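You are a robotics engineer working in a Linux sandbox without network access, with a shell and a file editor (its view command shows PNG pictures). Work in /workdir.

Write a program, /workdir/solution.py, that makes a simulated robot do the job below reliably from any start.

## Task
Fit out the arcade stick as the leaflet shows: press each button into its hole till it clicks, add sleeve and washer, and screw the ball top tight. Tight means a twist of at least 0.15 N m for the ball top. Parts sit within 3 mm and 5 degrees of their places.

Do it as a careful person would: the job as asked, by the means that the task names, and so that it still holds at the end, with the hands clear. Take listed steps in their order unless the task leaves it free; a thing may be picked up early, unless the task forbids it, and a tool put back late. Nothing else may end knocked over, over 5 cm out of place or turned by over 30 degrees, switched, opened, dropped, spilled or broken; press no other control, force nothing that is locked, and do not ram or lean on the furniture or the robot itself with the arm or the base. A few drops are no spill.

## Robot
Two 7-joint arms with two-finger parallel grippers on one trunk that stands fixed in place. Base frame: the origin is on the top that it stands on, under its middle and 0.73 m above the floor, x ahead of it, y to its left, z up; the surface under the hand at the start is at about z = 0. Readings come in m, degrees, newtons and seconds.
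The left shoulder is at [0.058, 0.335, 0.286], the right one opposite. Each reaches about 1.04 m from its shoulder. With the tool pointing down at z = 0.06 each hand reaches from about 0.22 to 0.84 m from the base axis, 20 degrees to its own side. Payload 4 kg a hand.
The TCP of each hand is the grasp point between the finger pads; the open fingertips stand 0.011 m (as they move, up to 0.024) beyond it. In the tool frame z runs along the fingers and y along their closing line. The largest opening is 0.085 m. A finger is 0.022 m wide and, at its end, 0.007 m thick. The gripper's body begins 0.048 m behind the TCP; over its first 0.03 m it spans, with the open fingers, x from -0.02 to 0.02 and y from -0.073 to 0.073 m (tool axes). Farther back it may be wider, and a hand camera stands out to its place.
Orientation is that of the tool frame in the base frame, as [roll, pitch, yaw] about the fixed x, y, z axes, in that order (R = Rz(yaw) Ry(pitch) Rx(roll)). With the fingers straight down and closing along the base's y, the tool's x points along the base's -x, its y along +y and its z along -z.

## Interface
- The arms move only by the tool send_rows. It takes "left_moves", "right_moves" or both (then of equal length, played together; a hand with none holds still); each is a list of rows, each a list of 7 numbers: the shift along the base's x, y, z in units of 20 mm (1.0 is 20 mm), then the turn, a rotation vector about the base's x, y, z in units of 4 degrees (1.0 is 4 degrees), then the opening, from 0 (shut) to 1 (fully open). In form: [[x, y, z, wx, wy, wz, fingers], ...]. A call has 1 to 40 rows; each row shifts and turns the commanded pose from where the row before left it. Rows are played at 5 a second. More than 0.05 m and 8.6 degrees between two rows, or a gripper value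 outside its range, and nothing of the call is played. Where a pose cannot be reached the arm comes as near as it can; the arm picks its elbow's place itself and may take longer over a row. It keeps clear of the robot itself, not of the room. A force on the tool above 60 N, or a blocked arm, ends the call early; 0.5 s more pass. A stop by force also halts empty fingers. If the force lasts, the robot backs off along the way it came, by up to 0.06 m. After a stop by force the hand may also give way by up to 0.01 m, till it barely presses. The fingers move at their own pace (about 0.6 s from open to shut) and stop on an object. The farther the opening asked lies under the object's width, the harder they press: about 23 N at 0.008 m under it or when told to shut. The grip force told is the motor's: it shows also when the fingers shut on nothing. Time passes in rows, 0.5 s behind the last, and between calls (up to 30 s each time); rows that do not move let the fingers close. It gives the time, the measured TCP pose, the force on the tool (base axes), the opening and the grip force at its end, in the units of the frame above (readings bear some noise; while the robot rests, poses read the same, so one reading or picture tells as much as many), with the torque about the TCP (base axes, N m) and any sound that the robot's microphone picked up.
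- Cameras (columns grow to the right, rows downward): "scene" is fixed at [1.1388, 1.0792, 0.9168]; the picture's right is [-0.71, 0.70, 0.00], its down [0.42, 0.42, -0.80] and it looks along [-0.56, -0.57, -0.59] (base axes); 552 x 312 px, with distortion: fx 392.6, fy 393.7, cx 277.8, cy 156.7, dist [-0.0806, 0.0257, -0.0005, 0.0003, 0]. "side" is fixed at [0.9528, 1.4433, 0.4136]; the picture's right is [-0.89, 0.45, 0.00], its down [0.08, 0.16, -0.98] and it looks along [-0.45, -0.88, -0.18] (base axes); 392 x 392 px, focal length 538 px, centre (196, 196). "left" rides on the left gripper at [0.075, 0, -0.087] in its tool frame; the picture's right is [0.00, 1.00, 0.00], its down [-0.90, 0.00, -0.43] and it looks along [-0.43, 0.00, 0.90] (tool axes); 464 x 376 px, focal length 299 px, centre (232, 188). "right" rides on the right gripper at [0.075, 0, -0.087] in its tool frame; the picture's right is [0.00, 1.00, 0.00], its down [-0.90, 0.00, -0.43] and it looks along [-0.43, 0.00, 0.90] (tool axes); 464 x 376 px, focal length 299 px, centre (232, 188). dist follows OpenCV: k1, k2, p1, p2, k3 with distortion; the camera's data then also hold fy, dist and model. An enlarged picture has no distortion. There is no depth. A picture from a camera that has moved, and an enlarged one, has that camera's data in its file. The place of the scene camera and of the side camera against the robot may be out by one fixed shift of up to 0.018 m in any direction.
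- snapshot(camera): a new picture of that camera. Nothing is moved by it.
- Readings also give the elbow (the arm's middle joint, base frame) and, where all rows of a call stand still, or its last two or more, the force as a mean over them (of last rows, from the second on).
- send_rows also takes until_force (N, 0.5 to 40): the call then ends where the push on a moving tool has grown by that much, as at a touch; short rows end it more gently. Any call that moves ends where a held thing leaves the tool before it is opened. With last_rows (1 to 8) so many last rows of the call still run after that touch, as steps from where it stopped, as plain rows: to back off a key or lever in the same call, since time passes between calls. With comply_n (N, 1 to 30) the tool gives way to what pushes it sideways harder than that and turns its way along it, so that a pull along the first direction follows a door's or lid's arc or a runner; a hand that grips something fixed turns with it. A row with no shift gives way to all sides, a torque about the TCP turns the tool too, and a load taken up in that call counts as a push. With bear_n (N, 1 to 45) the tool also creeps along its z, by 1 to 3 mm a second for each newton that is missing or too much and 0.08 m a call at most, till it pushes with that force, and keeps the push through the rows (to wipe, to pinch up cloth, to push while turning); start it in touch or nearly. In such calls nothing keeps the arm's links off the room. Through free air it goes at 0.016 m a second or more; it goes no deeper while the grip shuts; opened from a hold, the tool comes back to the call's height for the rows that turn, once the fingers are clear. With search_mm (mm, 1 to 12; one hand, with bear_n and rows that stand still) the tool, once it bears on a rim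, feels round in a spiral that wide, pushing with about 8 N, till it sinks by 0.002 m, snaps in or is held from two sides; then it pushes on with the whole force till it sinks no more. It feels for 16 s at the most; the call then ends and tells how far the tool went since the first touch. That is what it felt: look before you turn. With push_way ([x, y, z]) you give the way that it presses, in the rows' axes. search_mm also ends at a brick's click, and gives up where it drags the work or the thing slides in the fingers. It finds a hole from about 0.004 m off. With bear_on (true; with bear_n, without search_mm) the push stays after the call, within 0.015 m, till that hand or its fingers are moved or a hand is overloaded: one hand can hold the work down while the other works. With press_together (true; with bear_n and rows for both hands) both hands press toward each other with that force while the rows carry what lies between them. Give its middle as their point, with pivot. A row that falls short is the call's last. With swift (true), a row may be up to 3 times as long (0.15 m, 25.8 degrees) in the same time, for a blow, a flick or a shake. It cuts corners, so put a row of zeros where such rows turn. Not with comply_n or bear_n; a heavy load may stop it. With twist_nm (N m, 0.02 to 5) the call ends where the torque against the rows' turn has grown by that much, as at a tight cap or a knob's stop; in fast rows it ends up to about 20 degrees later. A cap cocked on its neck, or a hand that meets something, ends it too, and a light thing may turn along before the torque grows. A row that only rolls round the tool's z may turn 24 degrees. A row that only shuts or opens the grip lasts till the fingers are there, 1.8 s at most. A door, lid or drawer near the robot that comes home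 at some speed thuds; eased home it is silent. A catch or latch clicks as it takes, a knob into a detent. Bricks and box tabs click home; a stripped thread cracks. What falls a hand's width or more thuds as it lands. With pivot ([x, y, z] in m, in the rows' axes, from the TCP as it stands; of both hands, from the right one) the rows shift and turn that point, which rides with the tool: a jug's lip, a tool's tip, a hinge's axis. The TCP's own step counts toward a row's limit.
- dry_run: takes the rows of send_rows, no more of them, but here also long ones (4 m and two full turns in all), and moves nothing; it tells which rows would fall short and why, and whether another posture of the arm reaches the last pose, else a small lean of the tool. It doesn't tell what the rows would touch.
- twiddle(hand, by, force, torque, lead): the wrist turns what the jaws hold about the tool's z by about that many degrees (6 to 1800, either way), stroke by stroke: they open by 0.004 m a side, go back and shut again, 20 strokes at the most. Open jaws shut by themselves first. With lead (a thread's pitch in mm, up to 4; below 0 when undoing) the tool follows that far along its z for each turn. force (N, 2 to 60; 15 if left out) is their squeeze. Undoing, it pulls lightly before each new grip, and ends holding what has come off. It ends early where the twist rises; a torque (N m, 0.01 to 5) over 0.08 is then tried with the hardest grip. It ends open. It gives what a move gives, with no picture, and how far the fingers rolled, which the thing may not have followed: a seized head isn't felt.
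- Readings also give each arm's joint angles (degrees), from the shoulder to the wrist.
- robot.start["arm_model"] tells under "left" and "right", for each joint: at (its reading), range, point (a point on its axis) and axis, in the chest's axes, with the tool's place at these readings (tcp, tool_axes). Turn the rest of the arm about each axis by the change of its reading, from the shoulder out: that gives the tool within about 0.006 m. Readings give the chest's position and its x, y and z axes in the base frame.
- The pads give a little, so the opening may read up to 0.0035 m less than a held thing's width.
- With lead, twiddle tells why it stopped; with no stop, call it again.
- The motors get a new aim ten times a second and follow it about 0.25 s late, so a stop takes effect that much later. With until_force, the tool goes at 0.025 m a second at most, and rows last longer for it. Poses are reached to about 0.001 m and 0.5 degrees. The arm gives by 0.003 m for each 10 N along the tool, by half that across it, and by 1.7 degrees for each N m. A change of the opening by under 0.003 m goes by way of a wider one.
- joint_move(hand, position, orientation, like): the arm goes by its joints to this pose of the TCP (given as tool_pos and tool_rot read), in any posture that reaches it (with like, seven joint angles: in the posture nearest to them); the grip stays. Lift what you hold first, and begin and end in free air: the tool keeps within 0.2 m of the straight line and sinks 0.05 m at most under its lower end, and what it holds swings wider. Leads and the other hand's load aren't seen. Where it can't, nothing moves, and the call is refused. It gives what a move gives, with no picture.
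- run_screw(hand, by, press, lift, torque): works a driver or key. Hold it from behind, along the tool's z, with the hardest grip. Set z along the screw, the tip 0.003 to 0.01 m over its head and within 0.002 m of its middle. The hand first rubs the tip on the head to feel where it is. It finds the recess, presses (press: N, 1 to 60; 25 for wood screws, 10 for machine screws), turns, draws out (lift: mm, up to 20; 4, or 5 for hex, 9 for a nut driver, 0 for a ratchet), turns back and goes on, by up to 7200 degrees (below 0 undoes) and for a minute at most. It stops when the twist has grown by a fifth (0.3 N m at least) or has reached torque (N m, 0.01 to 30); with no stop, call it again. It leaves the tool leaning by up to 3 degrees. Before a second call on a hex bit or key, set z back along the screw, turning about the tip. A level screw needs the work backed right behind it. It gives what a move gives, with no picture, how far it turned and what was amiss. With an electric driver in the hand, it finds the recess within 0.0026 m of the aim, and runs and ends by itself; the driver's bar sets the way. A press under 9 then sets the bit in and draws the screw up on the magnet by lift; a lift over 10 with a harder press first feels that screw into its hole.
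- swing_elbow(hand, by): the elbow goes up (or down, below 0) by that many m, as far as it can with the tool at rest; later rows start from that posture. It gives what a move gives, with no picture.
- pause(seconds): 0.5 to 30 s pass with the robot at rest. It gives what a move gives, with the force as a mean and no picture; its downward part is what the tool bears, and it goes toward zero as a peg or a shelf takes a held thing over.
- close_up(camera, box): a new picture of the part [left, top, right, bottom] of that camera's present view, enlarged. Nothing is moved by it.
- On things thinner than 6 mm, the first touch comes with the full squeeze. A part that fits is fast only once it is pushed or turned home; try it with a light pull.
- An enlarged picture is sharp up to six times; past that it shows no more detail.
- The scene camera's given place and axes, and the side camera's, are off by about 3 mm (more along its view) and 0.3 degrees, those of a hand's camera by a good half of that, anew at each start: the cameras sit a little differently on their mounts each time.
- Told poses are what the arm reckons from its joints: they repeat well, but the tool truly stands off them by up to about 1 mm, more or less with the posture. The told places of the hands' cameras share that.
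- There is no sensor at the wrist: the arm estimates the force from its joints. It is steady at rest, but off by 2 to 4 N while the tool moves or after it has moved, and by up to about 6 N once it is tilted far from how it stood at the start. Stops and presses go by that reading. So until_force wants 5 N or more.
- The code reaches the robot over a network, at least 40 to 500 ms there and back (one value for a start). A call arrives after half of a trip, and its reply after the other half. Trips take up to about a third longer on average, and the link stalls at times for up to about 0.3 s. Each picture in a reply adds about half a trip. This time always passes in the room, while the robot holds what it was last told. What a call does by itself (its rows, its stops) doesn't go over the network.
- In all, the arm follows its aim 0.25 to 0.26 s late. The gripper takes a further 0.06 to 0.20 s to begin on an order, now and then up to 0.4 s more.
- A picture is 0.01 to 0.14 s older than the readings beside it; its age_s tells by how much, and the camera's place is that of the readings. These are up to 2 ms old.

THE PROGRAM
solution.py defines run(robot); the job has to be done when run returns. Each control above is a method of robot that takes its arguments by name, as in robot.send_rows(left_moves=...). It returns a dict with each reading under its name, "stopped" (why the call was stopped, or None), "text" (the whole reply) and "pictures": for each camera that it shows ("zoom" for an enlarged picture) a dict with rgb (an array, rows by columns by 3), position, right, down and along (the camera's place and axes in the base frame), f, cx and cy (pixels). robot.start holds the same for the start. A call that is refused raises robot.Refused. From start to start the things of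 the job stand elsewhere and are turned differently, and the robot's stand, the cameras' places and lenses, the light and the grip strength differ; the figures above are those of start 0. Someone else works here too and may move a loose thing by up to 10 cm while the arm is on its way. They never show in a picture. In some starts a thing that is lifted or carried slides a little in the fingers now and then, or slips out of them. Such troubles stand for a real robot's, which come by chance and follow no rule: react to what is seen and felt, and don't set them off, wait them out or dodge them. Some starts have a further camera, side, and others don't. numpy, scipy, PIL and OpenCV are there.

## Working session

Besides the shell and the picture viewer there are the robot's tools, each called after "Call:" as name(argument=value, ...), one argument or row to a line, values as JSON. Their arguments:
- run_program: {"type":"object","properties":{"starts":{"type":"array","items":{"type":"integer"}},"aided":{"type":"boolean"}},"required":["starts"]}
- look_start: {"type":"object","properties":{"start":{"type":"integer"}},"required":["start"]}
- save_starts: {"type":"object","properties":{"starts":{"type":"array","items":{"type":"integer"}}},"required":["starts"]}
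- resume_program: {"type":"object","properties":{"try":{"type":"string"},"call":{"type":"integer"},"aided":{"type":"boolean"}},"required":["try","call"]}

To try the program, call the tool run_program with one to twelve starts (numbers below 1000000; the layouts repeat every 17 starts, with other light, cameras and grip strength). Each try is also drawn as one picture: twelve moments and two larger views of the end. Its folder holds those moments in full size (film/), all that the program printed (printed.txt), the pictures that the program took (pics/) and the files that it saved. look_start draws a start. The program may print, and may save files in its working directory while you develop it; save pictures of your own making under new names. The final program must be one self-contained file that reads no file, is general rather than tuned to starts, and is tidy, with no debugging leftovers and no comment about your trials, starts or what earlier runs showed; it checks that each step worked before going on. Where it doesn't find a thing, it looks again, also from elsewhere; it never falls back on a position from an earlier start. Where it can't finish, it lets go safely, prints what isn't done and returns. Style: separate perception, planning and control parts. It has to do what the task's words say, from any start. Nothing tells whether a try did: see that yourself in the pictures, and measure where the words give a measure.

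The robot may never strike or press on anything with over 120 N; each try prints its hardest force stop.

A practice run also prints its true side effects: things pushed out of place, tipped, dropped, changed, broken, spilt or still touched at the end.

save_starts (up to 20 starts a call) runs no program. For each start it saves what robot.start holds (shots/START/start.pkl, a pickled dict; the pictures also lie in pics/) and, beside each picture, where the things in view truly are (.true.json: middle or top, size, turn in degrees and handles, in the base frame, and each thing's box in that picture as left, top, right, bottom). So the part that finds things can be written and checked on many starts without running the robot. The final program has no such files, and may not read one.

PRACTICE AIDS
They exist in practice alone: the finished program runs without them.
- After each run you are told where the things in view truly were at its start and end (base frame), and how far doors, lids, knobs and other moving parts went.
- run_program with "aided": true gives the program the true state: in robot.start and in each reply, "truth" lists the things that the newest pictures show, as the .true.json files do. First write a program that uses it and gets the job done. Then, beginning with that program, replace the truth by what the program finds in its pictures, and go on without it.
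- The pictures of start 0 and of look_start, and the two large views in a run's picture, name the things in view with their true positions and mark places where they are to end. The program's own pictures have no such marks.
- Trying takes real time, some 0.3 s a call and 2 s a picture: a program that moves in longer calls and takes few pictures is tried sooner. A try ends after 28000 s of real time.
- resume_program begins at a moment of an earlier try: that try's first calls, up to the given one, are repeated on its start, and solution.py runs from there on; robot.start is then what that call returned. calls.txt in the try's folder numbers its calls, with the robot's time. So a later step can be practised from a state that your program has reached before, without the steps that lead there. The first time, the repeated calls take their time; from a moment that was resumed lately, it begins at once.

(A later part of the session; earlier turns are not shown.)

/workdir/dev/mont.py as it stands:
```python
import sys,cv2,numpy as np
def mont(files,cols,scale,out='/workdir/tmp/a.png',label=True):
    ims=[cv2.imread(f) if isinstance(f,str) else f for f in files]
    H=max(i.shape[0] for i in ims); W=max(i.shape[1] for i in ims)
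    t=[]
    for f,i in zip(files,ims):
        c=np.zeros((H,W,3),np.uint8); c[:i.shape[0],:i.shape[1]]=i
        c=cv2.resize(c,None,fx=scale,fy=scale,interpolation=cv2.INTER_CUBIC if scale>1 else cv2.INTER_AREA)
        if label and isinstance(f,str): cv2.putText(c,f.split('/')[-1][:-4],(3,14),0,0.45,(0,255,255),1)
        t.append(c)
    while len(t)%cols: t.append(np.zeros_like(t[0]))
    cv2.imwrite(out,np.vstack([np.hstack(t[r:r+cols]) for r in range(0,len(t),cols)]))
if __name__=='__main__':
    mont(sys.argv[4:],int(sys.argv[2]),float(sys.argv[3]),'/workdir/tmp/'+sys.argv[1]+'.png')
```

View /workdir/runs/018_start38/film.png

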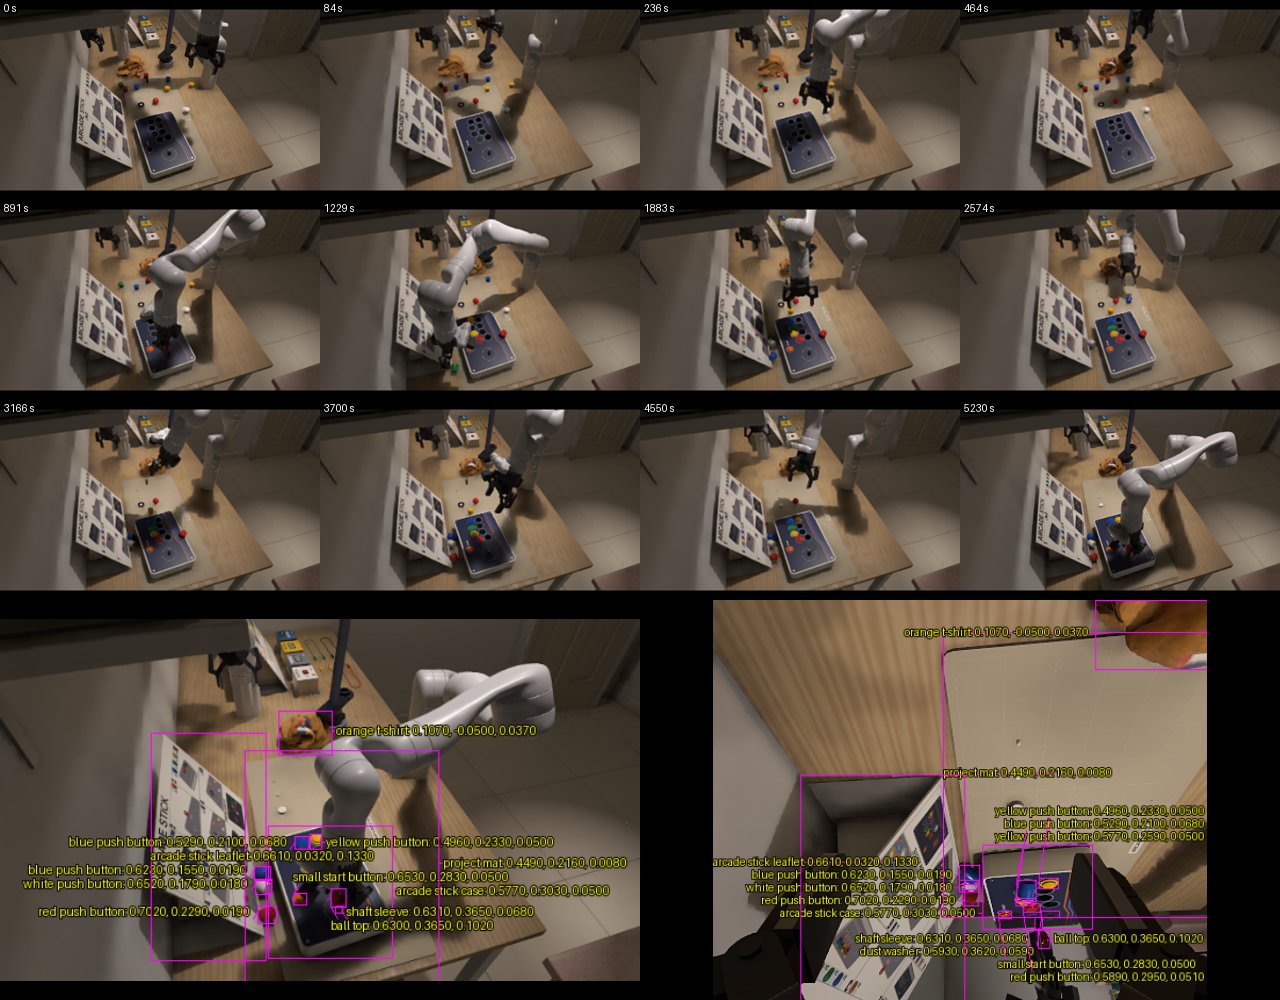

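```bash
cd /workdir && grep -n "PRINT" runs/018_start38/calls.log | head -12 | cut -c1-120; grep -v "^[0-9]* \(snapshot\|close_up\)" runs/018_start38/calls.log | grep -v "identify.*None\|plan_pick.*\[\]\|# case" | sed 's/ q \[.*\]//; s/  */ /g' | awk '/>> attempt/{f=1} f' | head -75 | cut -c1-190
```

```text
77:   # PRINT Step 1 (start): there is no free way for the arm.
85:   # PRINT Step 1 (start): there is no free way for the arm.
93:   # PRINT Step 1 (start): there is no free way for the arm.
106:   # PRINT Step 1 (start): the part is not where it was.
124:   # PRINT Step 1 (start): the part is not where it was.
222:   # PRINT Step 1 (start): the part was not found.
336:   # PRINT Step 1 (start): the part slipped out of the fingers.
554:   # PRINT Step 1 (start): the fingers did not close on the part.
594:   # PRINT Step 1 (start): DROP at [-136.  -19.], slipped out.
707:   # PRINT == step 1 start ok calls 395
736:   # PRINT Step 2 (red): DROP at [-84.  23.], slipped out.
751:   # PRINT Step 2 (red): the part is not where it was.
 # >> attempt ('start', 1, 0.002)
 # >> approach ('start', 1, 0.002)
 # plan_pick start [ 199.9 -101.1 16.5] ax [-0.755 -0.652 0.067] tilt 86.2 sc 0.64 lean<= 90 -> ('cost 10.4 clear 5.5', 'lean', 57, 'low', np.True_) cpu 0.7
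 # route None cpu 2.3
 # route None cpu 1.3
 # PRINT Step 1 (start): there is no free way for the arm.
 # >> attempt ('start', 1, 0.002)
 # >> approach ('start', 1, 0.002)
 # plan_pick start [ 199.9 -101.1 16.5] ax [-0.755 -0.652 0.067] tilt 86.2 sc 0.64 lean<= 90 -> ('cost 10.6 clear 5.5', 'lean', 57, 'low', np.True_) cpu 0.6
 # route None cpu 1.9
 # route None cpu 1.0
 # PRINT Step 1 (start): there is no free way for the arm.
 # >> attempt ('start', 1, 0.002)
 # >> approach ('start', 1, 0.002)
 # plan_pick start [ 199.9 -101.1 16.5] ax [-0.755 -0.652 0.067] tilt 86.2 sc 0.64 lean<= 90 -> ('cost 11.3 clear 5.5', 'lean', 57, 'low', np.True_) cpu 0.6
 # route None cpu 1.1
 # route None cpu 1.9
 # PRINT Step 1 (start): there is no free way for the arm.
 # >> attempt ('start', 1, 0.002)
 # >> approach ('start', 1, 0.002)
 # plan_pick start [ 199.9 -101.1 16.5] ax [-0.755 -0.652 0.067] tilt 86.2 sc 0.64 lean<= 90 -> ('cost 12.5 clear 5.5', 'lean', 57, 'low', np.True_) cpu 0.6
 # route None cpu 1.0
47 joint_move l t 84.1 [0.1359, 0.1032, 0.319] [179.9, -26.0, -180.0] F [0.9, 0.7, 0.8] gap 0.0853 
48 joint_move l t 89.3 [0.4248, 0.0882, 0.1912] [130.7, 45.4, 127.0] F [0.2, -1.4, 4.6] gap 0.0853 
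49 joint_move l t 93.0 [0.1163, -0.1155, 0.1397] [-157.3, 27.2, -127.1] F [0.0, -1.4, 1.7] gap 0.0853 
50 send_rows l t 94.2 [0.1167, -0.1154, 0.14] [-157.3, 27.2, -127.1] F [0.2, -1.5, 1.9] gap 0.0853 
 # PRINT Step 1 (start): the part is not where it was.
 # >> attempt ('start', 1, 0.002)
 # >> search 
52 joint_move l t 98.7 [0.2736, 0.2244, 0.1583] [-149.7, 6.0, -60.6] F [1.2, -0.4, 1.4] gap 0.0853 
53 joint_move l t 100.9 [0.1903, -0.0671, 0.2491] [-179.8, -25.8, -59.8] F [1.0, 0.5, 1.1] gap 0.0853 
54 send_rows l t 102.1 [0.1908, -0.0667, 0.249] [-179.9, -25.9, -59.8] F [0.8, 0.7, 1.3] gap 0.0853 
 # identify start [207. -95. 20.] -> start [ 198. -102.7 12.9] ax [-0.751 -0.654 0.098] tilt 84.4 sc 0.50 | err [-0.7 -0.3 -1.1] true tilt 85
 # >> approach ('start', 1, 0.002)
 # plan_pick start [ 198. -102.7 12.9] ax [-0.751 -0.654 0.098] tilt 84.4 sc 0.50 lean<= 90 -> ('cost 10.0 clear 5.7', 'lean', 57, 'low', np.True_) cpu 0.6
57 joint_move l t 109.3 [0.141, 0.1381, 0.1542] [-171.2, 23.5, -87.7] F [1.0, -0.5, 1.6] gap 0.0853 
58 joint_move l t 112.0 [0.1175, -0.1143, 0.1403] [-157.7, 25.3, -127.0] F [0.5, -0.8, 1.3] gap 0.0853 
59 send_rows l t 113.1 [0.1179, -0.1141, 0.1406] [-157.7, 25.2, -126.9] F [0.4, -1.3, 1.2] gap 0.0853 
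 # PRINT Step 1 (start): the part is not where it was.
 # >> attempt ('start', 1, 0.002)
 # >> search 
61 joint_move l t 117.8 [0.2861, 0.1476, 0.1742] [-152.5, -10.2, -58.5] F [0.5, 0.3, 2.3] gap 0.0853 
62 joint_move l t 120.3 [0.1895, -0.0688, 0.2494] [179.9, -25.9, -60.1] F [0.6, -0.1, 0.6] gap 0.0853 
63 send_rows l t 121.5 [0.1897, -0.0685, 0.2493] [179.9, -26.0, -60.0] F [0.6, -0.5, 0.6] gap 0.0853 
65 joint_move l t 125.6 [0.564, 0.2845, 0.289] [179.9, -26.1, 60.1] F [-0.4, -0.6, 1.9] gap 0.0853 
66 send_rows l t 126.8 [0.5636, 0.2838, 0.2885] [179.9, -26.1, 59.9] F [-0.2, -0.5, 1.7] gap 0.0853 
68 joint_move l t 130.4 [0.3886, 0.1171, 0.2891] [-179.8, -26.2, -0.1] F [0.9, -0.8, 1.1] gap 0.0853 
69 send_rows l t 131.5 [0.389, 0.1174, 0.2889] [-179.8, -26.1, 0.0] F [1.2, -0.5, 0.8] gap 0.0853 
71 joint_move l t 134.6 [0.2372, -0.0278, 0.2887] [-179.9, -26.1, -40.1] F [1.5, 0.1, 2.0] gap 0.0853 
72 send_rows l t 135.8 [0.2372, -0.0279, 0.2887] [-179.9, -26.0, -40.1] F [1.8, 0.2, 2.0] gap 0.0853 
76 joint_move l t 143.9 [0.0787, 0.1248, 0.2891] [179.7, -25.9, -40.1] F [0.8, 0.5, 0.8] gap 0.0853 
77 send_rows l t 145.0 [0.0787, 0.1244, 0.289] [179.8, -25.8, -40.1] F [0.8, 0.4, 0.7] gap 0.0853 
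82 joint_move l t 155.6 [0.2301, 0.2696, 0.289] [180.0, -25.8, 0.0] F [0.4, -1.8, 1.0] gap 0.0853 
83 send_rows l t 156.8 [0.2302, 0.2694, 0.2891] [-179.9, -25.8, -0.1] F [0.5, -1.3, 0.4] gap 0.0853 
85 joint_move l t 160.6 [0.3914, 0.4529, 0.289] [-180.0, -26.1, 19.7] F [-0.7, -0.6, 1.4] gap 0.0853 
86 send_rows l t 161.8 [0.3913, 0.4525, 0.289] [-180.0, -26.1, 19.7] F [-0.8, -0.8, 1.5] gap 0.0853 
88 joint_move l t 165.4 [0.564, 0.6306, 0.2895] [179.9, -26.0, 60.1] F [0.9, -0.8, 1.9] gap 0.0853 
89 send_rows l t 166.5 [0.564, 0.6307, 0.2894] [179.8, -26.1, 60.1] F [1.0, -0.7, 2.3] gap 0.0853 
91 joint_move l t 169.4 [0.7654, 0.4671, 0.2886] [-179.9, -25.8, 20.0] F [0.5, -0.6, 0.7] gap 0.0853 
92 send_rows l t 170.6 [0.7651, 0.4674, 0.289] [-180.0, -25.8, 20.1] F [1.0, -0.2, 0.7] gap 0.0853 
94 joint_move l t 173.7 [0.679, 0.3511, 0.2411] [-175.7, -5.8, -22.8] F [0.8, 1.0, 0.4] gap 0.0853 
95 joint_move l t 177.2 [0.3811, -0.1885, 0.2889] [180.0, -25.8, -139.9] F [0.2, 0.8, -1.1] gap 0.0853 
96 send_rows l t 178.3 [0.3816, -0.1882, 0.2886] [179.9, -25.9, -139.8] F [0.6, 0.9, -1.3] gap 0.0853 
99 joint_move l t 185.1 [0.2533, -0.0195, 0.224] [-171.6, -6.7, 130.7] F [0.2, -0.6, -0.2] gap 0.0853 
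100 joint_move l t 187.0 [0.1252, -0.0851, 0.257] [179.8, 10.1, 80.0] F [0.7, 0.5, 0.5] gap 0.0853 
101 send_rows l t 188.1 [0.1257, -0.0849, 0.2567] [179.9, 10.1, 80.2] F [0.3, 1.3, 0.4] gap 0.0853 
105 joint_move l t 196.2 [0.0853, 0.147, 0.2523] [-168.8, -9.8, 101.6] F [0.4, 0.5, 0.0] gap 0.0853 
106 joint_move l t 198.4 [-0.0684, 0.238, 0.262] [173.8, -19.5, 116.8] F [0.6, 0.9, 0.8] gap 0.0853 
107 joint_move l t 200.9 [-0.1865, 0.0498, 0.2564] [180.0, 10.1, 139.9] F [-0.5, 0.0, 1.1] gap 0.0853 
108 send_rows l t 202.1 [-0.1863, 0.0505, 0.2563] [180.0, 10.1, 139.9] F [-0.4, 0.9, 0.8] gap 0.0853 
112 joint_move l t 209.9 [-0.2204, 0.2601, 0.224] [174.0, -17.4, 127.7] F [0.3, -0.7, 0.3] gap 0.0853 
113 joint_move l t 212.0 [-0.0393, 0.2287, 0.2893] [-179.6, -26.0, 119.9] F [-0.5, 0.1, -0.3] gap 0.0853 
114 send_rows l t 213.2 [-0.0397, 0.2286, 0.2893] [-179.8, -25.9, 119.9] F [-0.3, -0.2, 0.0] gap 0.0853 
116 joint_move l t 219.7 [0.163, 0.4789, 0.2886] [-179.7, -25.9, -140.1] F [0.8, 2.0, -2.3] gap 0.0853 
117 send_rows l t 221.0 [0.163, 0.4788, 0.2886] [-179.8, -25.9, -140.1] F [1.1, 1.6, -1.9] gap 0.0853 
```

```bash
cd /workdir && sed -n '222,560p' runs/018_start38/calls.log | grep "plan_pick.*cost\|>> p\|PRINT\|# held\|identify.*-> start\|until_force" | sed 's/ q \[.*\]//; s/  */ /g; s/np\.//g' | cut -c1-175 | head -48; python3 dev/mont.py a 4 0.7 runs/018_start38/p051.png runs/018_start38/p055.png runs/018_start38/o056.jpg runs/018_start38/p060.png
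```

```text
 # PRINT Step 1 (start): the part was not found.
 # identify start [211. -93. 20.] -> start [ 197.8 -103. 12.3] ax [-0.75 -0.657 0.075] tilt 85.7 sc 0.53 | err [-0.9 -0.6 -1.4] true tilt 85
 # plan_pick start [ 197.8 -103. 12.3] ax [-0.75 -0.657 0.075] tilt 85.7 sc 0.53 lean<= 135 -> ('cost 8.0 clear 5.8', 'lean', 87, 'low', False_) cpu 4.2
 # identify start [205. -97. 12.] -> start [ 197.9 -102.1 15.2] ax [-0.755 -0.649 0.091] tilt 84.8 sc 0.52 | err [-0.6 0.3 1.3] true tilt 85
 # plan_pick start [ 197.9 -102.1 15.2] ax [-0.755 -0.649 0.091] tilt 84.8 sc 0.52 lean<= 90 -> ('cost 13.4 clear 5.7', 'lean', 45, 'low', True_) cpu 1.5
 # identify start [205. -96. 14.] -> start [ 198.5 -101.3 13.8] ax [-0.753 -0.65 0.099] tilt 84.3 sc 0.57 | err [-0.1 1.1 -0.2] true tilt 85
 # plan_pick start [ 198.5 -101.3 13.8] ax [-0.753 -0.65 0.099] tilt 84.3 sc 0.57 lean<= 90 -> ('cost 11.3 clear 5.6', 'lean', 57, 'low', True_) cpu 1.5
 # >> pick 
198 send_rows l t 390.6 [0.1867, -0.1026, 0.0381] [158.0, -25.2, 52.5] F [1.3, -0.3, 2.3] gap 0.0375 {'until_force': 7.0} 
199 send_rows l t 393.3 [0.1865, -0.103, 0.0326] [158.0, -25.2, 52.5] F [0.9, 0.3, 2.0] gap 0.0375 {'until_force': 6.0} stopped in row 9 (left hand): TOUCH
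 # PRINT Step 1 (start): the part slipped out of the fingers.
 # identify start [230. -52. 20.] -> start [224.1 -49.6 15.4] ax [-0.616 0.144 -0.774] tilt 140.7 sc 0.61 | err [-0.8 1. 0. ] true tilt 139
 # plan_pick start [224.1 -49.6 15.4] ax [-0.616 0.144 -0.774] tilt 140.7 sc 0.61 lean<= 135 -> ('cost 9.2 clear 2.3', 'lean', 132, 'low', True_) cpu 1.4
 # identify start [230. -51. 23.] -> start [224.7 -50.4 15.4] ax [-0.608 0.145 -0.78 ] tilt 141.3 sc 0.61 | err [-0.4 0.2 0.1] true tilt 139
 # plan_pick start [224.7 -50.4 15.4] ax [-0.608 0.145 -0.78 ] tilt 141.3 sc 0.61 lean<= 135 -> ('cost 9.6 clear 3.6', 'lean', 117, 'low', True_) cpu 1.5
 # >> pick 
291 send_rows l t 576.5 [0.218, -0.0453, 0.04] [-173.5, 24.8, 161.9] F [-0.6, 0.1, 1.6] gap 0.0381 {'until_force': 7.0} 
292 send_rows l t 579.2 [0.2184, -0.0456, 0.034] [-173.5, 24.8, 161.9] F [1.1, -1.9, 1.9] gap 0.0381 {'until_force': 6.0} stopped in row 9 (left hand): TOUCH
 # held start [ 0.7 -0.2 20.8] ax [0.891 0. 0.454] tilt 63.0 sc 0.00 -> start [ 1.2 -0.1 19. ] ax [ 0.906 -0.005 0.423] tilt 65.0 sc 0.57 | err [-1.3 0.9 0.9] true tilt 140
 # >> put_down ('start', 1, 0.002)
 # held start [ 1.2 -0.1 19. ] ax [ 0.906 -0.005 0.423] tilt 65.0 sc 0.57 -> start [ 1. 0.4 20.2] ax [ 0.9 -0.001 0.435] tilt 64.2 sc 0.57 | err [-0.5 0.6 0.3] true tilt 87
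301 send_rows l t 598.7 [0.2865, 0.0798, 0.0408] [180.0, -29.7, -144.0] F [-0.2, 2.3, 0.7] gap 0.0267 {'until_force': 7.0} 
302 send_rows l t 600.8 [0.2865, 0.0796, 0.0372] [180.0, -29.6, -144.0] F [0.5, 3.1, 1.1] gap 0.0267 {'until_force': 5.0} stopped in row 7 (left hand): TOUCH
 # plan_pick start [277.5 73.5 20.1] ax [-0.807 -0.587 0.067] tilt 86.2 sc 0.57 lean<= 90 -> ('cost 6.5 clear 5.7', 'lean', 45, 'low', False_) cpu 0.7
 # identify start [285. 79. 19.] -> start [278.7 74.3 20.6] ax [-0.803 -0.588 0.093] tilt 84.6 sc 0.56 | err [0.6 1.1 0.7] true tilt 85
 # plan_pick start [278.7 74.3 20.6] ax [-0.803 -0.588 0.093] tilt 84.6 sc 0.56 lean<= 90 -> ('cost 4.4 clear 5.7', 'lean', 45, 'low', False_) cpu 0.8
 # >> pick 
315 send_rows l t 631.4 [0.2694, 0.0672, 0.0379] [179.9, -39.8, 36.2] F [0.5, -0.3, 3.3] gap 0.0383 {'until_force': 7.0} 
316 send_rows l t 633.0 [0.2692, 0.067, 0.0352] [179.8, -39.8, 36.2] F [0.1, -0.1, 3.2] gap 0.0383 {'until_force': 6.0} 
 # held start [ 0. 0. 19.3] ax [-0.707 -0. -0.707] tilt 135.0 sc 0.00 -> start [ 0.4 -0.8 18.7] ax [-0.703 -0.006 -0.711] tilt 135.3 sc 0.64 | err [-0.3 1.8 1.6] true tilt 85
 # >> put_down ('start', 1, 0.002)
 # held start [ 0.4 -0.8 18.7] ax [-0.703 -0.006 -0.711] tilt 135.3 sc 0.64 -> start [ 0.1 -1.1 19.3] ax [-0.706 -0.004 -0.708] tilt 135.1 sc 0.60 | err [-2.1 0.5 -0.9] true t
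326 send_rows l t 654.2 [0.4132, 0.0335, 0.0495] [-179.5, 44.7, 72.6] F [1.5, 1.6, 0.3] gap 0.0267 {'until_force': 7.0} 
327 send_rows l t 656.4 [0.4129, 0.0339, 0.0451] [-179.5, 44.7, 72.5] F [2.0, 2.6, 0.7] gap 0.0267 {'until_force': 5.0} stopped in row 7 (left hand): TOUCH
 # plan_pick start [407.6 21.5 31.3] ax [0. 0. 1.] tilt 0.0 sc 0.60 lean<= 30 -> ('cost 1.9 clear 5.8', 'lean', 0, 'low', False_) cpu 0.3
 # identify start [408. 21. 22.] -> start [408.6 22.3 32.6] ax [-0.009 -0.006 1. ] tilt 0.6 sc 0.69 | err [-1.3 1.4 0.8] true tilt 0
 # plan_pick start [408.7 22.4 32.6] ax [0. 0. 1.] tilt 0.0 sc 0.69 lean<= 30 -> ('cost 1.7 clear 5.8', 'lean', 0, 'low', False_) cpu 0.4
 # identify start [409. 22. 23.] -> start [408.4 22.2 32.7] ax [-0.001 -0.009 1. ] tilt 0.5 sc 0.65 | err [-1.6 1.3 0.9] true tilt 0
 # plan_pick start [408.4 22.3 32.7] ax [0. 0. 1.] tilt 0.0 sc 0.65 lean<= 30 -> ('cost 1.6 clear 5.8', 'lean', 0, 'low', False_) cpu 0.4
 # >> pick 
345 send_rows l t 686.7 [0.4077, 0.0219, 0.0546] [180.0, 0.0, 69.7] F [0.5, 2.3, 0.6] gap 0.0383 {'until_force': 7.0} 
346 send_rows l t 688.3 [0.4087, 0.0226, 0.0518] [180.0, 0.0, 69.7] F [-0.3, 1.8, 0.9] gap 0.0383 {'until_force': 6.0} 
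 # PRINT Step 1 (start): the fingers did not close on the part.
```

View /workdir/tmp/a.png

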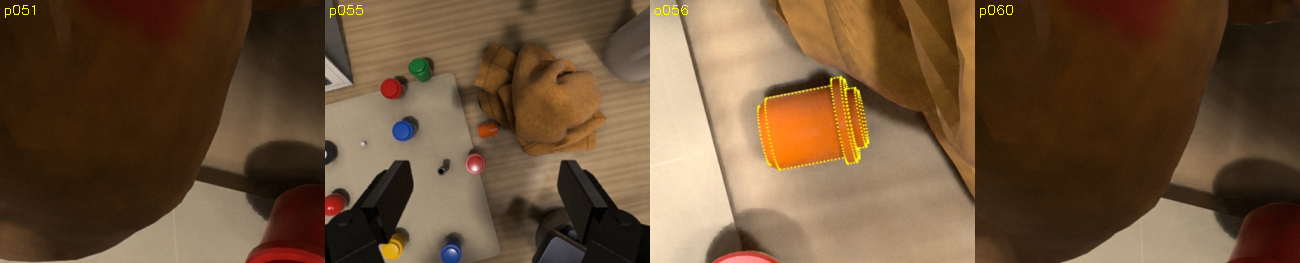

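```bash
cd /workdir && f() { awk -v s="$2" '/PRINT Step '"$2"' .*DROP/{f=1} f' runs/018_start$1/calls.log | grep -v "^[0-9]* \(snapshot\|joint_move\)" | awk '/close_up/{n=$1;next} /identify/{print n,$0;next} {print}' | grep "plan_pick.*cost\|PRINT\|# held\|identify.*-> [a-z]\|until_force\|gap 0.0 " | sed 's/ q \[.*\]//; s/  */ /g; s/np\.//g; s/send_rows l t//; s/# identify//' | cut -c1-165 | head -$3; }; echo 42; f 42 11 16; echo 49; f 49 11 18; echo 51; f 51 11 8
```

```text
42
 # PRINT Step 11 (washer): DROP at [ 129. -104.], slipped out.
1271  2131.7 [0.3799, 0.3373, 0.2489] [180.0, -25.7, -59.9] F [-1.0, -1.1, 0.7] gap 0.0 
1274  washer [370. 293. 69.] -> washer [376.7 299.5 59. ] ax [0.159 0.049 0.986] tilt 9.6 sc 0.81 | err [-0.3 -0.5 0. ] true tilt 2
1277  washer [377. 300. 59.] -> washer [376.8 299.8 58.3] ax [-0.047 0.033 0.998] tilt 3.3 sc 0.73 | err [-0.2 -0.2 -0.7] true tilt 2
1283  2151.6 [0.3765, 0.2992, 0.0865] [179.9, -0.1, -140.1] F [-0.7, -1.0, -0.3] gap 0.049 {'until_force': 7.0} 
1284  2154.2 [0.3769, 0.2994, 0.0788] [-179.9, 0.0, -140.1] F [-0.9, 0.0, 3.0] gap 0.0498 {'until_force': 6.0} 
 # PRINT Step 11 (washer): the fingers did not close on the part.
1302  washer [440. 272. 69.] -> washer [440.2 273.9 53.8] ax [-0.054 -0.44 0.896] tilt 26.3 sc 0.59 | err [ 65.2 -32.1 -5.2] true tilt 178
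1305  washer [440. 274. 54.] -> washer [440.3 274.7 50.5] ax [-0.042 -0.317 0.947] tilt 18.7 sc 0.80 | err [ 65.3 -31.3 -8.5] true tilt 178
1310  2193.8 [0.4404, 0.2785, 0.0898] [179.8, -18.0, -90.3] F [-0.9, 0.6, 1.4] gap 0.049 {'until_force': 7.0} 
1311  2196.4 [0.4405, 0.2791, 0.0827] [-179.8, -18.1, -90.3] F [-1.9, 1.0, 4.8] gap 0.0498 {'until_force': 6.0} 
1312  2198.5 [0.44, 0.2794, 0.0813] [-179.8, -18.1, -90.4] F [-1.4, -0.2, 1.3] gap 0.0 
 # PRINT Step 11 (washer): the fingers did not close on the part.
1325  washer [457. 453. 69.] -> washer [451.8 461.6 62.3] ax [-0.783 0.402 0.475] tilt 61.6 sc 0.64 | err [ 77.8 154.6 3.3] true tilt 178
 # plan_pick washer [451.8 461.6 62.3] ax [-0.783 0.402 0.475] tilt 61.6 sc 0.64 lean<= 20 -> ('cost 5.7 clear 2.4', 'lean', 0, 'low', True_) cpu 0.2
 # PRINT Step 11 (washer): the part is not where it was.
49
 # PRINT Step 11 (washer): DROP at [-125. 20.], slipped out.
957  1611.9 [0.5582, 0.4518, 0.2484] [-179.9, -26.0, 60.2] F [2.1, -0.2, -2.8] gap 0.0 
960  washer [537. 598. 20.] -> washer [534.8 602. 1.1] ax [ 0.013 -0.04 0.999] tilt 2.4 sc 0.72 | err [-0.2 -1. 0.1] true tilt 180
 # plan_pick washer [534.8 602. 1.1] ax [0. 0. 1.] tilt 0.0 sc 0.72 lean<= 20 -> ('cost 2.1 clear 5.7', 'lean', 0, 'low', True_) cpu 0.3
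963  washer [535. 602. 1.] -> washer [535. 602.3 1.2] ax [-0.024 0.042 0.999] tilt 2.8 sc 0.76 | err [ 0. -0.7 0.2] true tilt 180
 # plan_pick washer [535. 602.3 1.2] ax [0. 0. 1.] tilt 0.0 sc 0.76 lean<= 20 -> ('cost 1.6 clear 5.7', 'lean', 0, 'low', True_) cpu 0.3
969  1630.7 [0.5345, 0.6023, 0.0271] [-179.9, 0.0, 100.3] F [-1.3, -0.7, -0.6] gap 0.0491 {'until_force': 7.0} 
970  1633.5 [0.5348, 0.6022, 0.0213] [-180.0, 0.0, 100.3] F [-1.2, -1.1, 0.5] gap 0.0491 {'until_force': 6.0} stopped in row 9 (left hand): TOUCH
972  1636.2 [0.5356, 0.6025, 0.026] [179.9, 0.0, 100.2] F [-0.7, -0.8, 3.9] gap 0.0 
 # PRINT Step 11 (washer): the fingers did not close on the part.
979  washer [536. 604. 20.] -> washer [528.6 600.6 3.8] ax [ 0.003 -0.124 0.992] tilt 7.1 sc 0.85 | err [ 0.6 -1.4 2.8] true tilt 180
 # plan_pick washer [528.6 600.6 3.8] ax [ 0.003 -0.124 0.992] tilt 7.1 sc 0.85 lean<= 20 -> ('cost 2.0 clear 5.5', 'lean', 0, 'low', True_) cpu 0.3
982  washer [529. 601. 4.] -> washer [528.3 601.2 1.4] ax [-0.009 0.048 0.999] tilt 2.8 sc 0.81 | err [ 0.3 -0.8 0.4] true tilt 180
 # plan_pick washer [528.3 601.2 1.4] ax [0. 0. 1.] tilt 0.0 sc 0.81 lean<= 20 -> ('cost 1.6 clear 5.6', 'lean', 0, 'low', True_) cpu 0.3
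988  1662.5 [0.5284, 0.6014, 0.028] [179.9, 0.0, 110.0] F [-0.8, -0.6, 0.6] gap 0.0491 {'until_force': 7.0} 
989  1665.3 [0.5286, 0.6015, 0.0214] [-179.8, 0.1, 110.0] F [0.3, -1.0, 1.5] gap 0.0491 {'until_force': 6.0} stopped in row 9 (left hand): TOUCH
991  1669.0 [0.5289, 0.6022, 0.0258] [179.9, 0.1, 110.0] F [0.4, 1.3, 4.9] gap 0.0 
 # PRINT Step 11 (washer): the fingers did not close on the part.
51
 # PRINT Step 11 (washer): DROP at [-86. 98.], slipped out.
1681  2939.1 [0.6175, 0.4077, 0.2487] [-179.9, -26.0, 40.0] F [-1.2, 0.8, -2.8] gap 0.0 
 # PRINT Step 11 (washer): the part is not where it was.
1702  washer [531. 381. 69.] -> washer [530.2 382.9 58.4] ax [ 0.531 0.643 -0.552] tilt 123.5 sc 0.60 | err [-123.8 -52.1 -0.6] true tilt 0
 # PRINT Step 11 (washer): the part is not where it was.
1748  washer [759. 296. 20.] -> washer [747.6 302.6 21.6] ax [ 0.929 0.256 -0.267] tilt 105.5 sc 0.69 | err [ 93.6 -132.4 -37.4] true tilt 0
 # PRINT Step 11 (washer): the part is not where it was.
1761  washer [510. 491. 69.] -> washer [506.9 494.5 77.1] ax [-0.803 0.483 0.35 ] tilt 69.5 sc 0.75 | err [-147.1 59.5 18.1] true tilt 0
```

```bash
cd /workdir; sed -n '/^1284 /,/^1287 /p' runs/018_start42/calls.log | sed 's/ q \[.*\]//' | cut -c1-150; sed -n '/^970 /,/^972 /p' runs/018_start49/calls.log | sed 's/ q \[.*\]//'| cut -c1-150; dev/lg 018_start50 "Step 4 (green): DROP" 0 9 | cut -c1-150; echo; dev/lg 018_start43 "no arm can press" 22 0 | grep -v "identify.*None" | cut -c1-150|tail -12; dev/lg 018_start44 "no free way" 12 0 | cut -c1-170; dev/lg 018_start43 "no steady way" 9 0 | cut -c1-170
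```

```text
1284 send_rows l t 2154.2 [0.3769, 0.2994, 0.0788] [-179.9, 0.0, -140.1] F [-0.9, 0.0, 3.0] gap 0.0498 {'until_force': 6.0} 
1285 send_rows l t 2155.9 [0.3801, 0.2969, 0.0819] [-179.2, 0.4, -139.8] F [1.8, -4.3, 12.6] gap 0.0015  
1286 send_rows l t 2158.2 [0.38, 0.2969, 0.0819] [-179.2, 0.3, -139.8] F [-1.7, -0.1, -0.4] gap 0.0486  
1287 send_rows l t 2160.0 [0.3766, 0.2993, 0.1288] [-179.9, 0.0, -139.9] F [-2.5, -0.7, 0.7] gap 0.0486  
970 send_rows l t 1633.5 [0.5348, 0.6022, 0.0213] [-180.0, 0.0, 100.3] F [-1.2, -1.1, 0.5] gap 0.0491 {'until_force': 6.0} stopped in row 9 (left hand
971 send_rows l t 1634.5 [0.5349, 0.6021, 0.0235] [-180.0, 0.0, 100.2] F [-0.9, -1.2, -1.0] gap 0.0491  
972 send_rows l t 1636.2 [0.5356, 0.6025, 0.026] [179.9, 0.0, 100.2] F [-0.7, -0.8, 3.9] gap 0.0  
 # PRINT Step 4 (green): DROP at [-30. -61.], slipped out.
 # >> attempt ('green', 4, 0.002)
 # >> search
399 jm l t 670.3 [0.625, 0.3579, 0.2493] [180.0, -26.1, 60.0] F [0.1, 1.9, -1.6] gap 0.0
400 rows l t 671.4 [0.6251, 0.358, 0.2491] [180.0, -26.1, 60.0] F [0.1, 1.7, -1.4] gap 0.0
401 rows l t 673.3 [0.625, 0.3579, 0.249] [180.0, -26.1, 60.0] F [-0.1, 1.7, -1.1] gap 0.0851
403 # identify green [619. 374. 67.] -> None
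404 jm l t 678.0 [0.584, 0.2996, 0.2896] [179.9, -26.2, 60.0] F [0.1, 1.8, -2.3] gap 0.0851
405 rows l t 679.0 [0.5844, 0.2999, 0.2891] [180.0, -26.1, 60.0] F [0.1, 1.8, -2.2] gap 0.0851
407 # identify green [619. 374. 67.] -> None

 # >> insert ('yellow', 3, 0.002)
336 rows l t 520.5 [0.5025, 0.3192, 0.1082] [179.2, 10.7, 69.3] F [-0.1, -0.3, -0.8] gap 0.0328
337 # held yellow [ 0.2 -1.2 19.5] ax [-0.177 0.012 -0.984] tilt 169.8 sc 0.75 -> yellow [ 0.3 -1. 18.8] ax [-0.173 0.011 -0.985] tilt 170.0 sc 0.79 |
338 # case [513. 357.9 59.2] [ -0.22 -0. -146.73] moved [0.2 0.1 0.3] share 0.99
339 rows l t 522.0 [0.5012, 0.3179, 0.1063] [179.4, 10.1, 69.3] F [-0.2, 0.7, 0.0] gap 0.0328
340 rows l t 524.6 [0.5024, 0.3186, 0.0882] [179.4, 10.0, 69.3] F [-0.4, 1.6, 2.3] gap 0.0328 {uf6.0}
 # inserted True height 10.4
 # >> leave_in_place ('yellow', 3, 0.002)
341 rows l t 526.1 [0.5024, 0.3186, 0.088] [179.4, 10.0, 69.3] F [-0.2, 1.1, 1.4] gap 0.0375
342 rows l t 528.1 [0.5025, 0.3182, 0.1338] [179.4, 10.0, 69.3] F [-2.1, 0.8, -1.7] gap 0.0375
 # >> press ('yellow', 3, 0.002)
 # PRINT Step 3 (yellow): no arm can press the button.
 # >> pick
738 rows l t 1327.2 [0.4103, 0.6059, 0.1314] [-179.6, -55.8, -66.7] F [2.4, -1.0, -0.6] gap 0.0436
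739 rows l t 1329.8 [0.4101, 0.6058, 0.0889] [179.6, -55.6, -66.1] F [3.8, -2.1, -0.6] gap 0.0436 {uf7.0}
740 rows l t 1331.3 [0.41, 0.6057, 0.0859] [179.6, -55.5, -66.1] F [2.9, -1.2, -0.1] gap 0.0436 {uf6.0}
741 rows l t 1333.0 [0.4099, 0.6057, 0.0858] [179.6, -55.5, -66.1] F [3.0, -1.0, -0.6] gap 0.0331
742 rows l t 1335.2 [0.4103, 0.606, 0.1309] [179.6, -55.5, -66.1] F [3.1, -0.4, -0.6] gap 0.0331
743 # held white [ 0. 0. 18.7] ax [-0.485 0. -0.875] tilt 151.0 sc 0.00 -> white [ 0.7 1.1 18.8] ax [-0.487 0.016 -0.873] tilt 150.8 sc 0.59 | err [-2.3 0.1 0.9] true til
 # >> carry ('white', 6, 0.002)
744 rows l t 1336.8 [0.4102, 0.6057, 0.1378] [179.6, -55.5, -66.1] F [3.6, -1.4, -1.1] gap 0.0331
 # route None cpu 0.5
 # route None cpu 0.5
 # route None cpu 0.5
 # PRINT Step 6 (white): there is no free way for the arm.
381 # identify green [406. 294. 75.] -> green [405.4 293.6 65.5] ax [-0.003 0.012 -1. ] tilt 179.3 sc 0.65 | err [-0.5 -0.5 1.3] true tilt 180
 # plan_pick green [405.4 293.6 65.5] ax [-0.003 0.012 -1. ] tilt 179.3 sc 0.65 lean<= 30 -> [] cpu 0.0
 # plan_pick green [405.4 293.6 65.5] ax [-0.003 0.012 -1. ] tilt 179.3 sc 0.65 lean<= 30 -> [] cpu 0.0
 # plan_pick green [405.4 293.6 65.5] ax [-0.003 0.012 -1. ] tilt 179.3 sc 0.65 lean<= 90 -> [] cpu 0.0
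 # plan_pick green [405.4 293.6 65.5] ax [-0.003 0.012 -1. ] tilt 179.3 sc 0.65 lean<= 90 -> [] cpu 0.0
 # plan_pick green [405.4 293.6 65.5] ax [-0.003 0.012 -1. ] tilt 179.3 sc 0.65 lean<= 135 -> ('cost 8.3 clear 2.9', 'lean', 132, 'low', np.True_) cpu 0.8
382 jm l t 608.2 [0.4195, 0.2957, 0.1321] [-178.8, 48.0, 11.0] F [0.3, 1.6, -0.6] gap 0.0853
383 rows l t 609.2 [0.4194, 0.2956, 0.1323] [-178.8, 48.0, 10.9] F [0.7, 1.2, -0.3] gap 0.0853
384 # identify green [405. 294. 75.] -> green [405.6 294.4 65.3] ax [-0.013 -0.001 -1. ] tilt 179.3 sc 0.66 | err [-0.2 0.4 1.1] true tilt 180
 # PRINT Step 4 (green): the hand found no steady way to the part.
```

```bash
cd /workdir && g() { awk '/PRINT Step '"$2"' .*DROP/{f=1} /no arm can press/{if(f)exit} f' runs/018_start$1/calls.log | awk '/close_up/{n=$1;next} /identify.*-> [a-z]/{print n,$0}' | sed 's/  */ /g; s/# identify//' | cut -c1-150; }; g 43 3; echo; g 51 5; echo; g 38 5; grep -n "^744 " runs/018_start44/calls.log | cut -c1-200; python3 dev/mont.py a 4 0.7 runs/018_start50/p403.png runs/018_start50/p402.png runs/018_start51/p1683.png runs/018_start38/p$(awk '/PRINT Step 6 .*DROP/{f=1} f&&/snapshot/{print $1;exit}' runs/018_start38/calls.log).png 2>&1 | tail -1
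```

```text
254  yellow [729. 389. 20.] -> yellow [726.4 390.7 33.1] ax [-0.023 -0.009 1. ] tilt 1.4 sc 0.83 | err [-1.4 0.8 1.3] true tilt 0
257  yellow [727. 391. 23.] -> yellow [727. 390.4 32.2] ax [-0.006 0.002 1. ] tilt 0.4 sc 0.81 | err [-1. 0.4 0.4] true tilt 0
317  yellow [ 346. -106. 21.] -> yellow [ 345.6 -106.2 32.6] ax [-0.005 -0.004 1. ] tilt 0.4 sc 0.77 | err [-0.4 -0.2 0.8] true tilt 0

458  blue [733. 330. 20.] -> blue [729.6 331.7 15.8] ax [-0.273 0.293 -0.916] tilt 156.4 sc 0.62 | err [-1.8 -1.2 5.7] true tilt 155
461  blue [280. 251. 23.] -> blue [278.9 249. 32.7] ax [0.003 0.001 1. ] tilt 0.1 sc 0.79 | err [-1.1 -0. 0.9] true tilt 0
519  blue [387. 291. 20.] -> blue [380. 296.1 21.4] ax [-0.835 0.543 0.093] tilt 84.7 sc 0.66 | err [-0.9 0.8 -1.5] true tilt 85
522  blue [388. 291. 20.] -> blue [379.7 295.1 24.4] ax [-0.836 0.541 0.09 ] tilt 84.8 sc 0.68 | err [-1.1 -0.2 1.5] true tilt 85
524  red [439. 249. 20.] -> red [433.1 253. 32.8] ax [ 0.004 -0.003 1. ] tilt 0.3 sc 0.77 | err [-0.9 0. 1. ] true tilt 0
546  blue [498. 182. 23.] -> blue [489.8 176.2 23.9] ax [-0.804 -0.589 0.085] tilt 85.1 sc 0.84 | err [-1.3 -0. 1. ] true tilt 85
571  blue [317. 94. 22.] -> blue [316.7 93.6 32.8] ax [ 0.003 -0.002 1. ] tilt 0.2 sc 0.79 | err [-1.4 -0.4 1. ] true tilt 0
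606  blue [494. 213. 23.] -> blue [493.4 212.3 32.5] ax [-0.003 0.004 1. ] tilt 0.3 sc 0.88 | err [-0.5 -0.7 0.7] true tilt 0
611  blue [493. 212. 23.] -> blue [493.4 212.4 32.4] ax [-0.004 0.001 1. ] tilt 0.2 sc 0.76 | err [-0.5 -0.7 0.6] true tilt 0

734  blue [704. 225. 20.] -> blue [697.9 222.7 13.5] ax [-0.794 -0.208 -0.572] tilt 124.9 sc 0.60 | err [ 1.7 -0.3 -0.9] true tilt 124
737  blue [158. 101. 23.] -> blue [157.4 102.9 32.3] ax [ 0.002 -0.006 1. ] tilt 0.4 sc 0.74 | err [-0.6 0.9 0.5] true tilt 0
798  blue [441. 152. 24.] -> blue [448.2 150.8 42.7] ax [-0.282 0.05 0.958] tilt 16.7 sc 0.43 | err [ 12. -0.7 -20.7] true tilt 0
1057:744 send_rows l t 1336.8 [0.4102, 0.6057, 0.1378] [179.6, -55.5, -66.1] F [3.6, -1.4, -1.1] gap 0.0331 q [128, -57, -153, 79, 128, -103, -21]  
```

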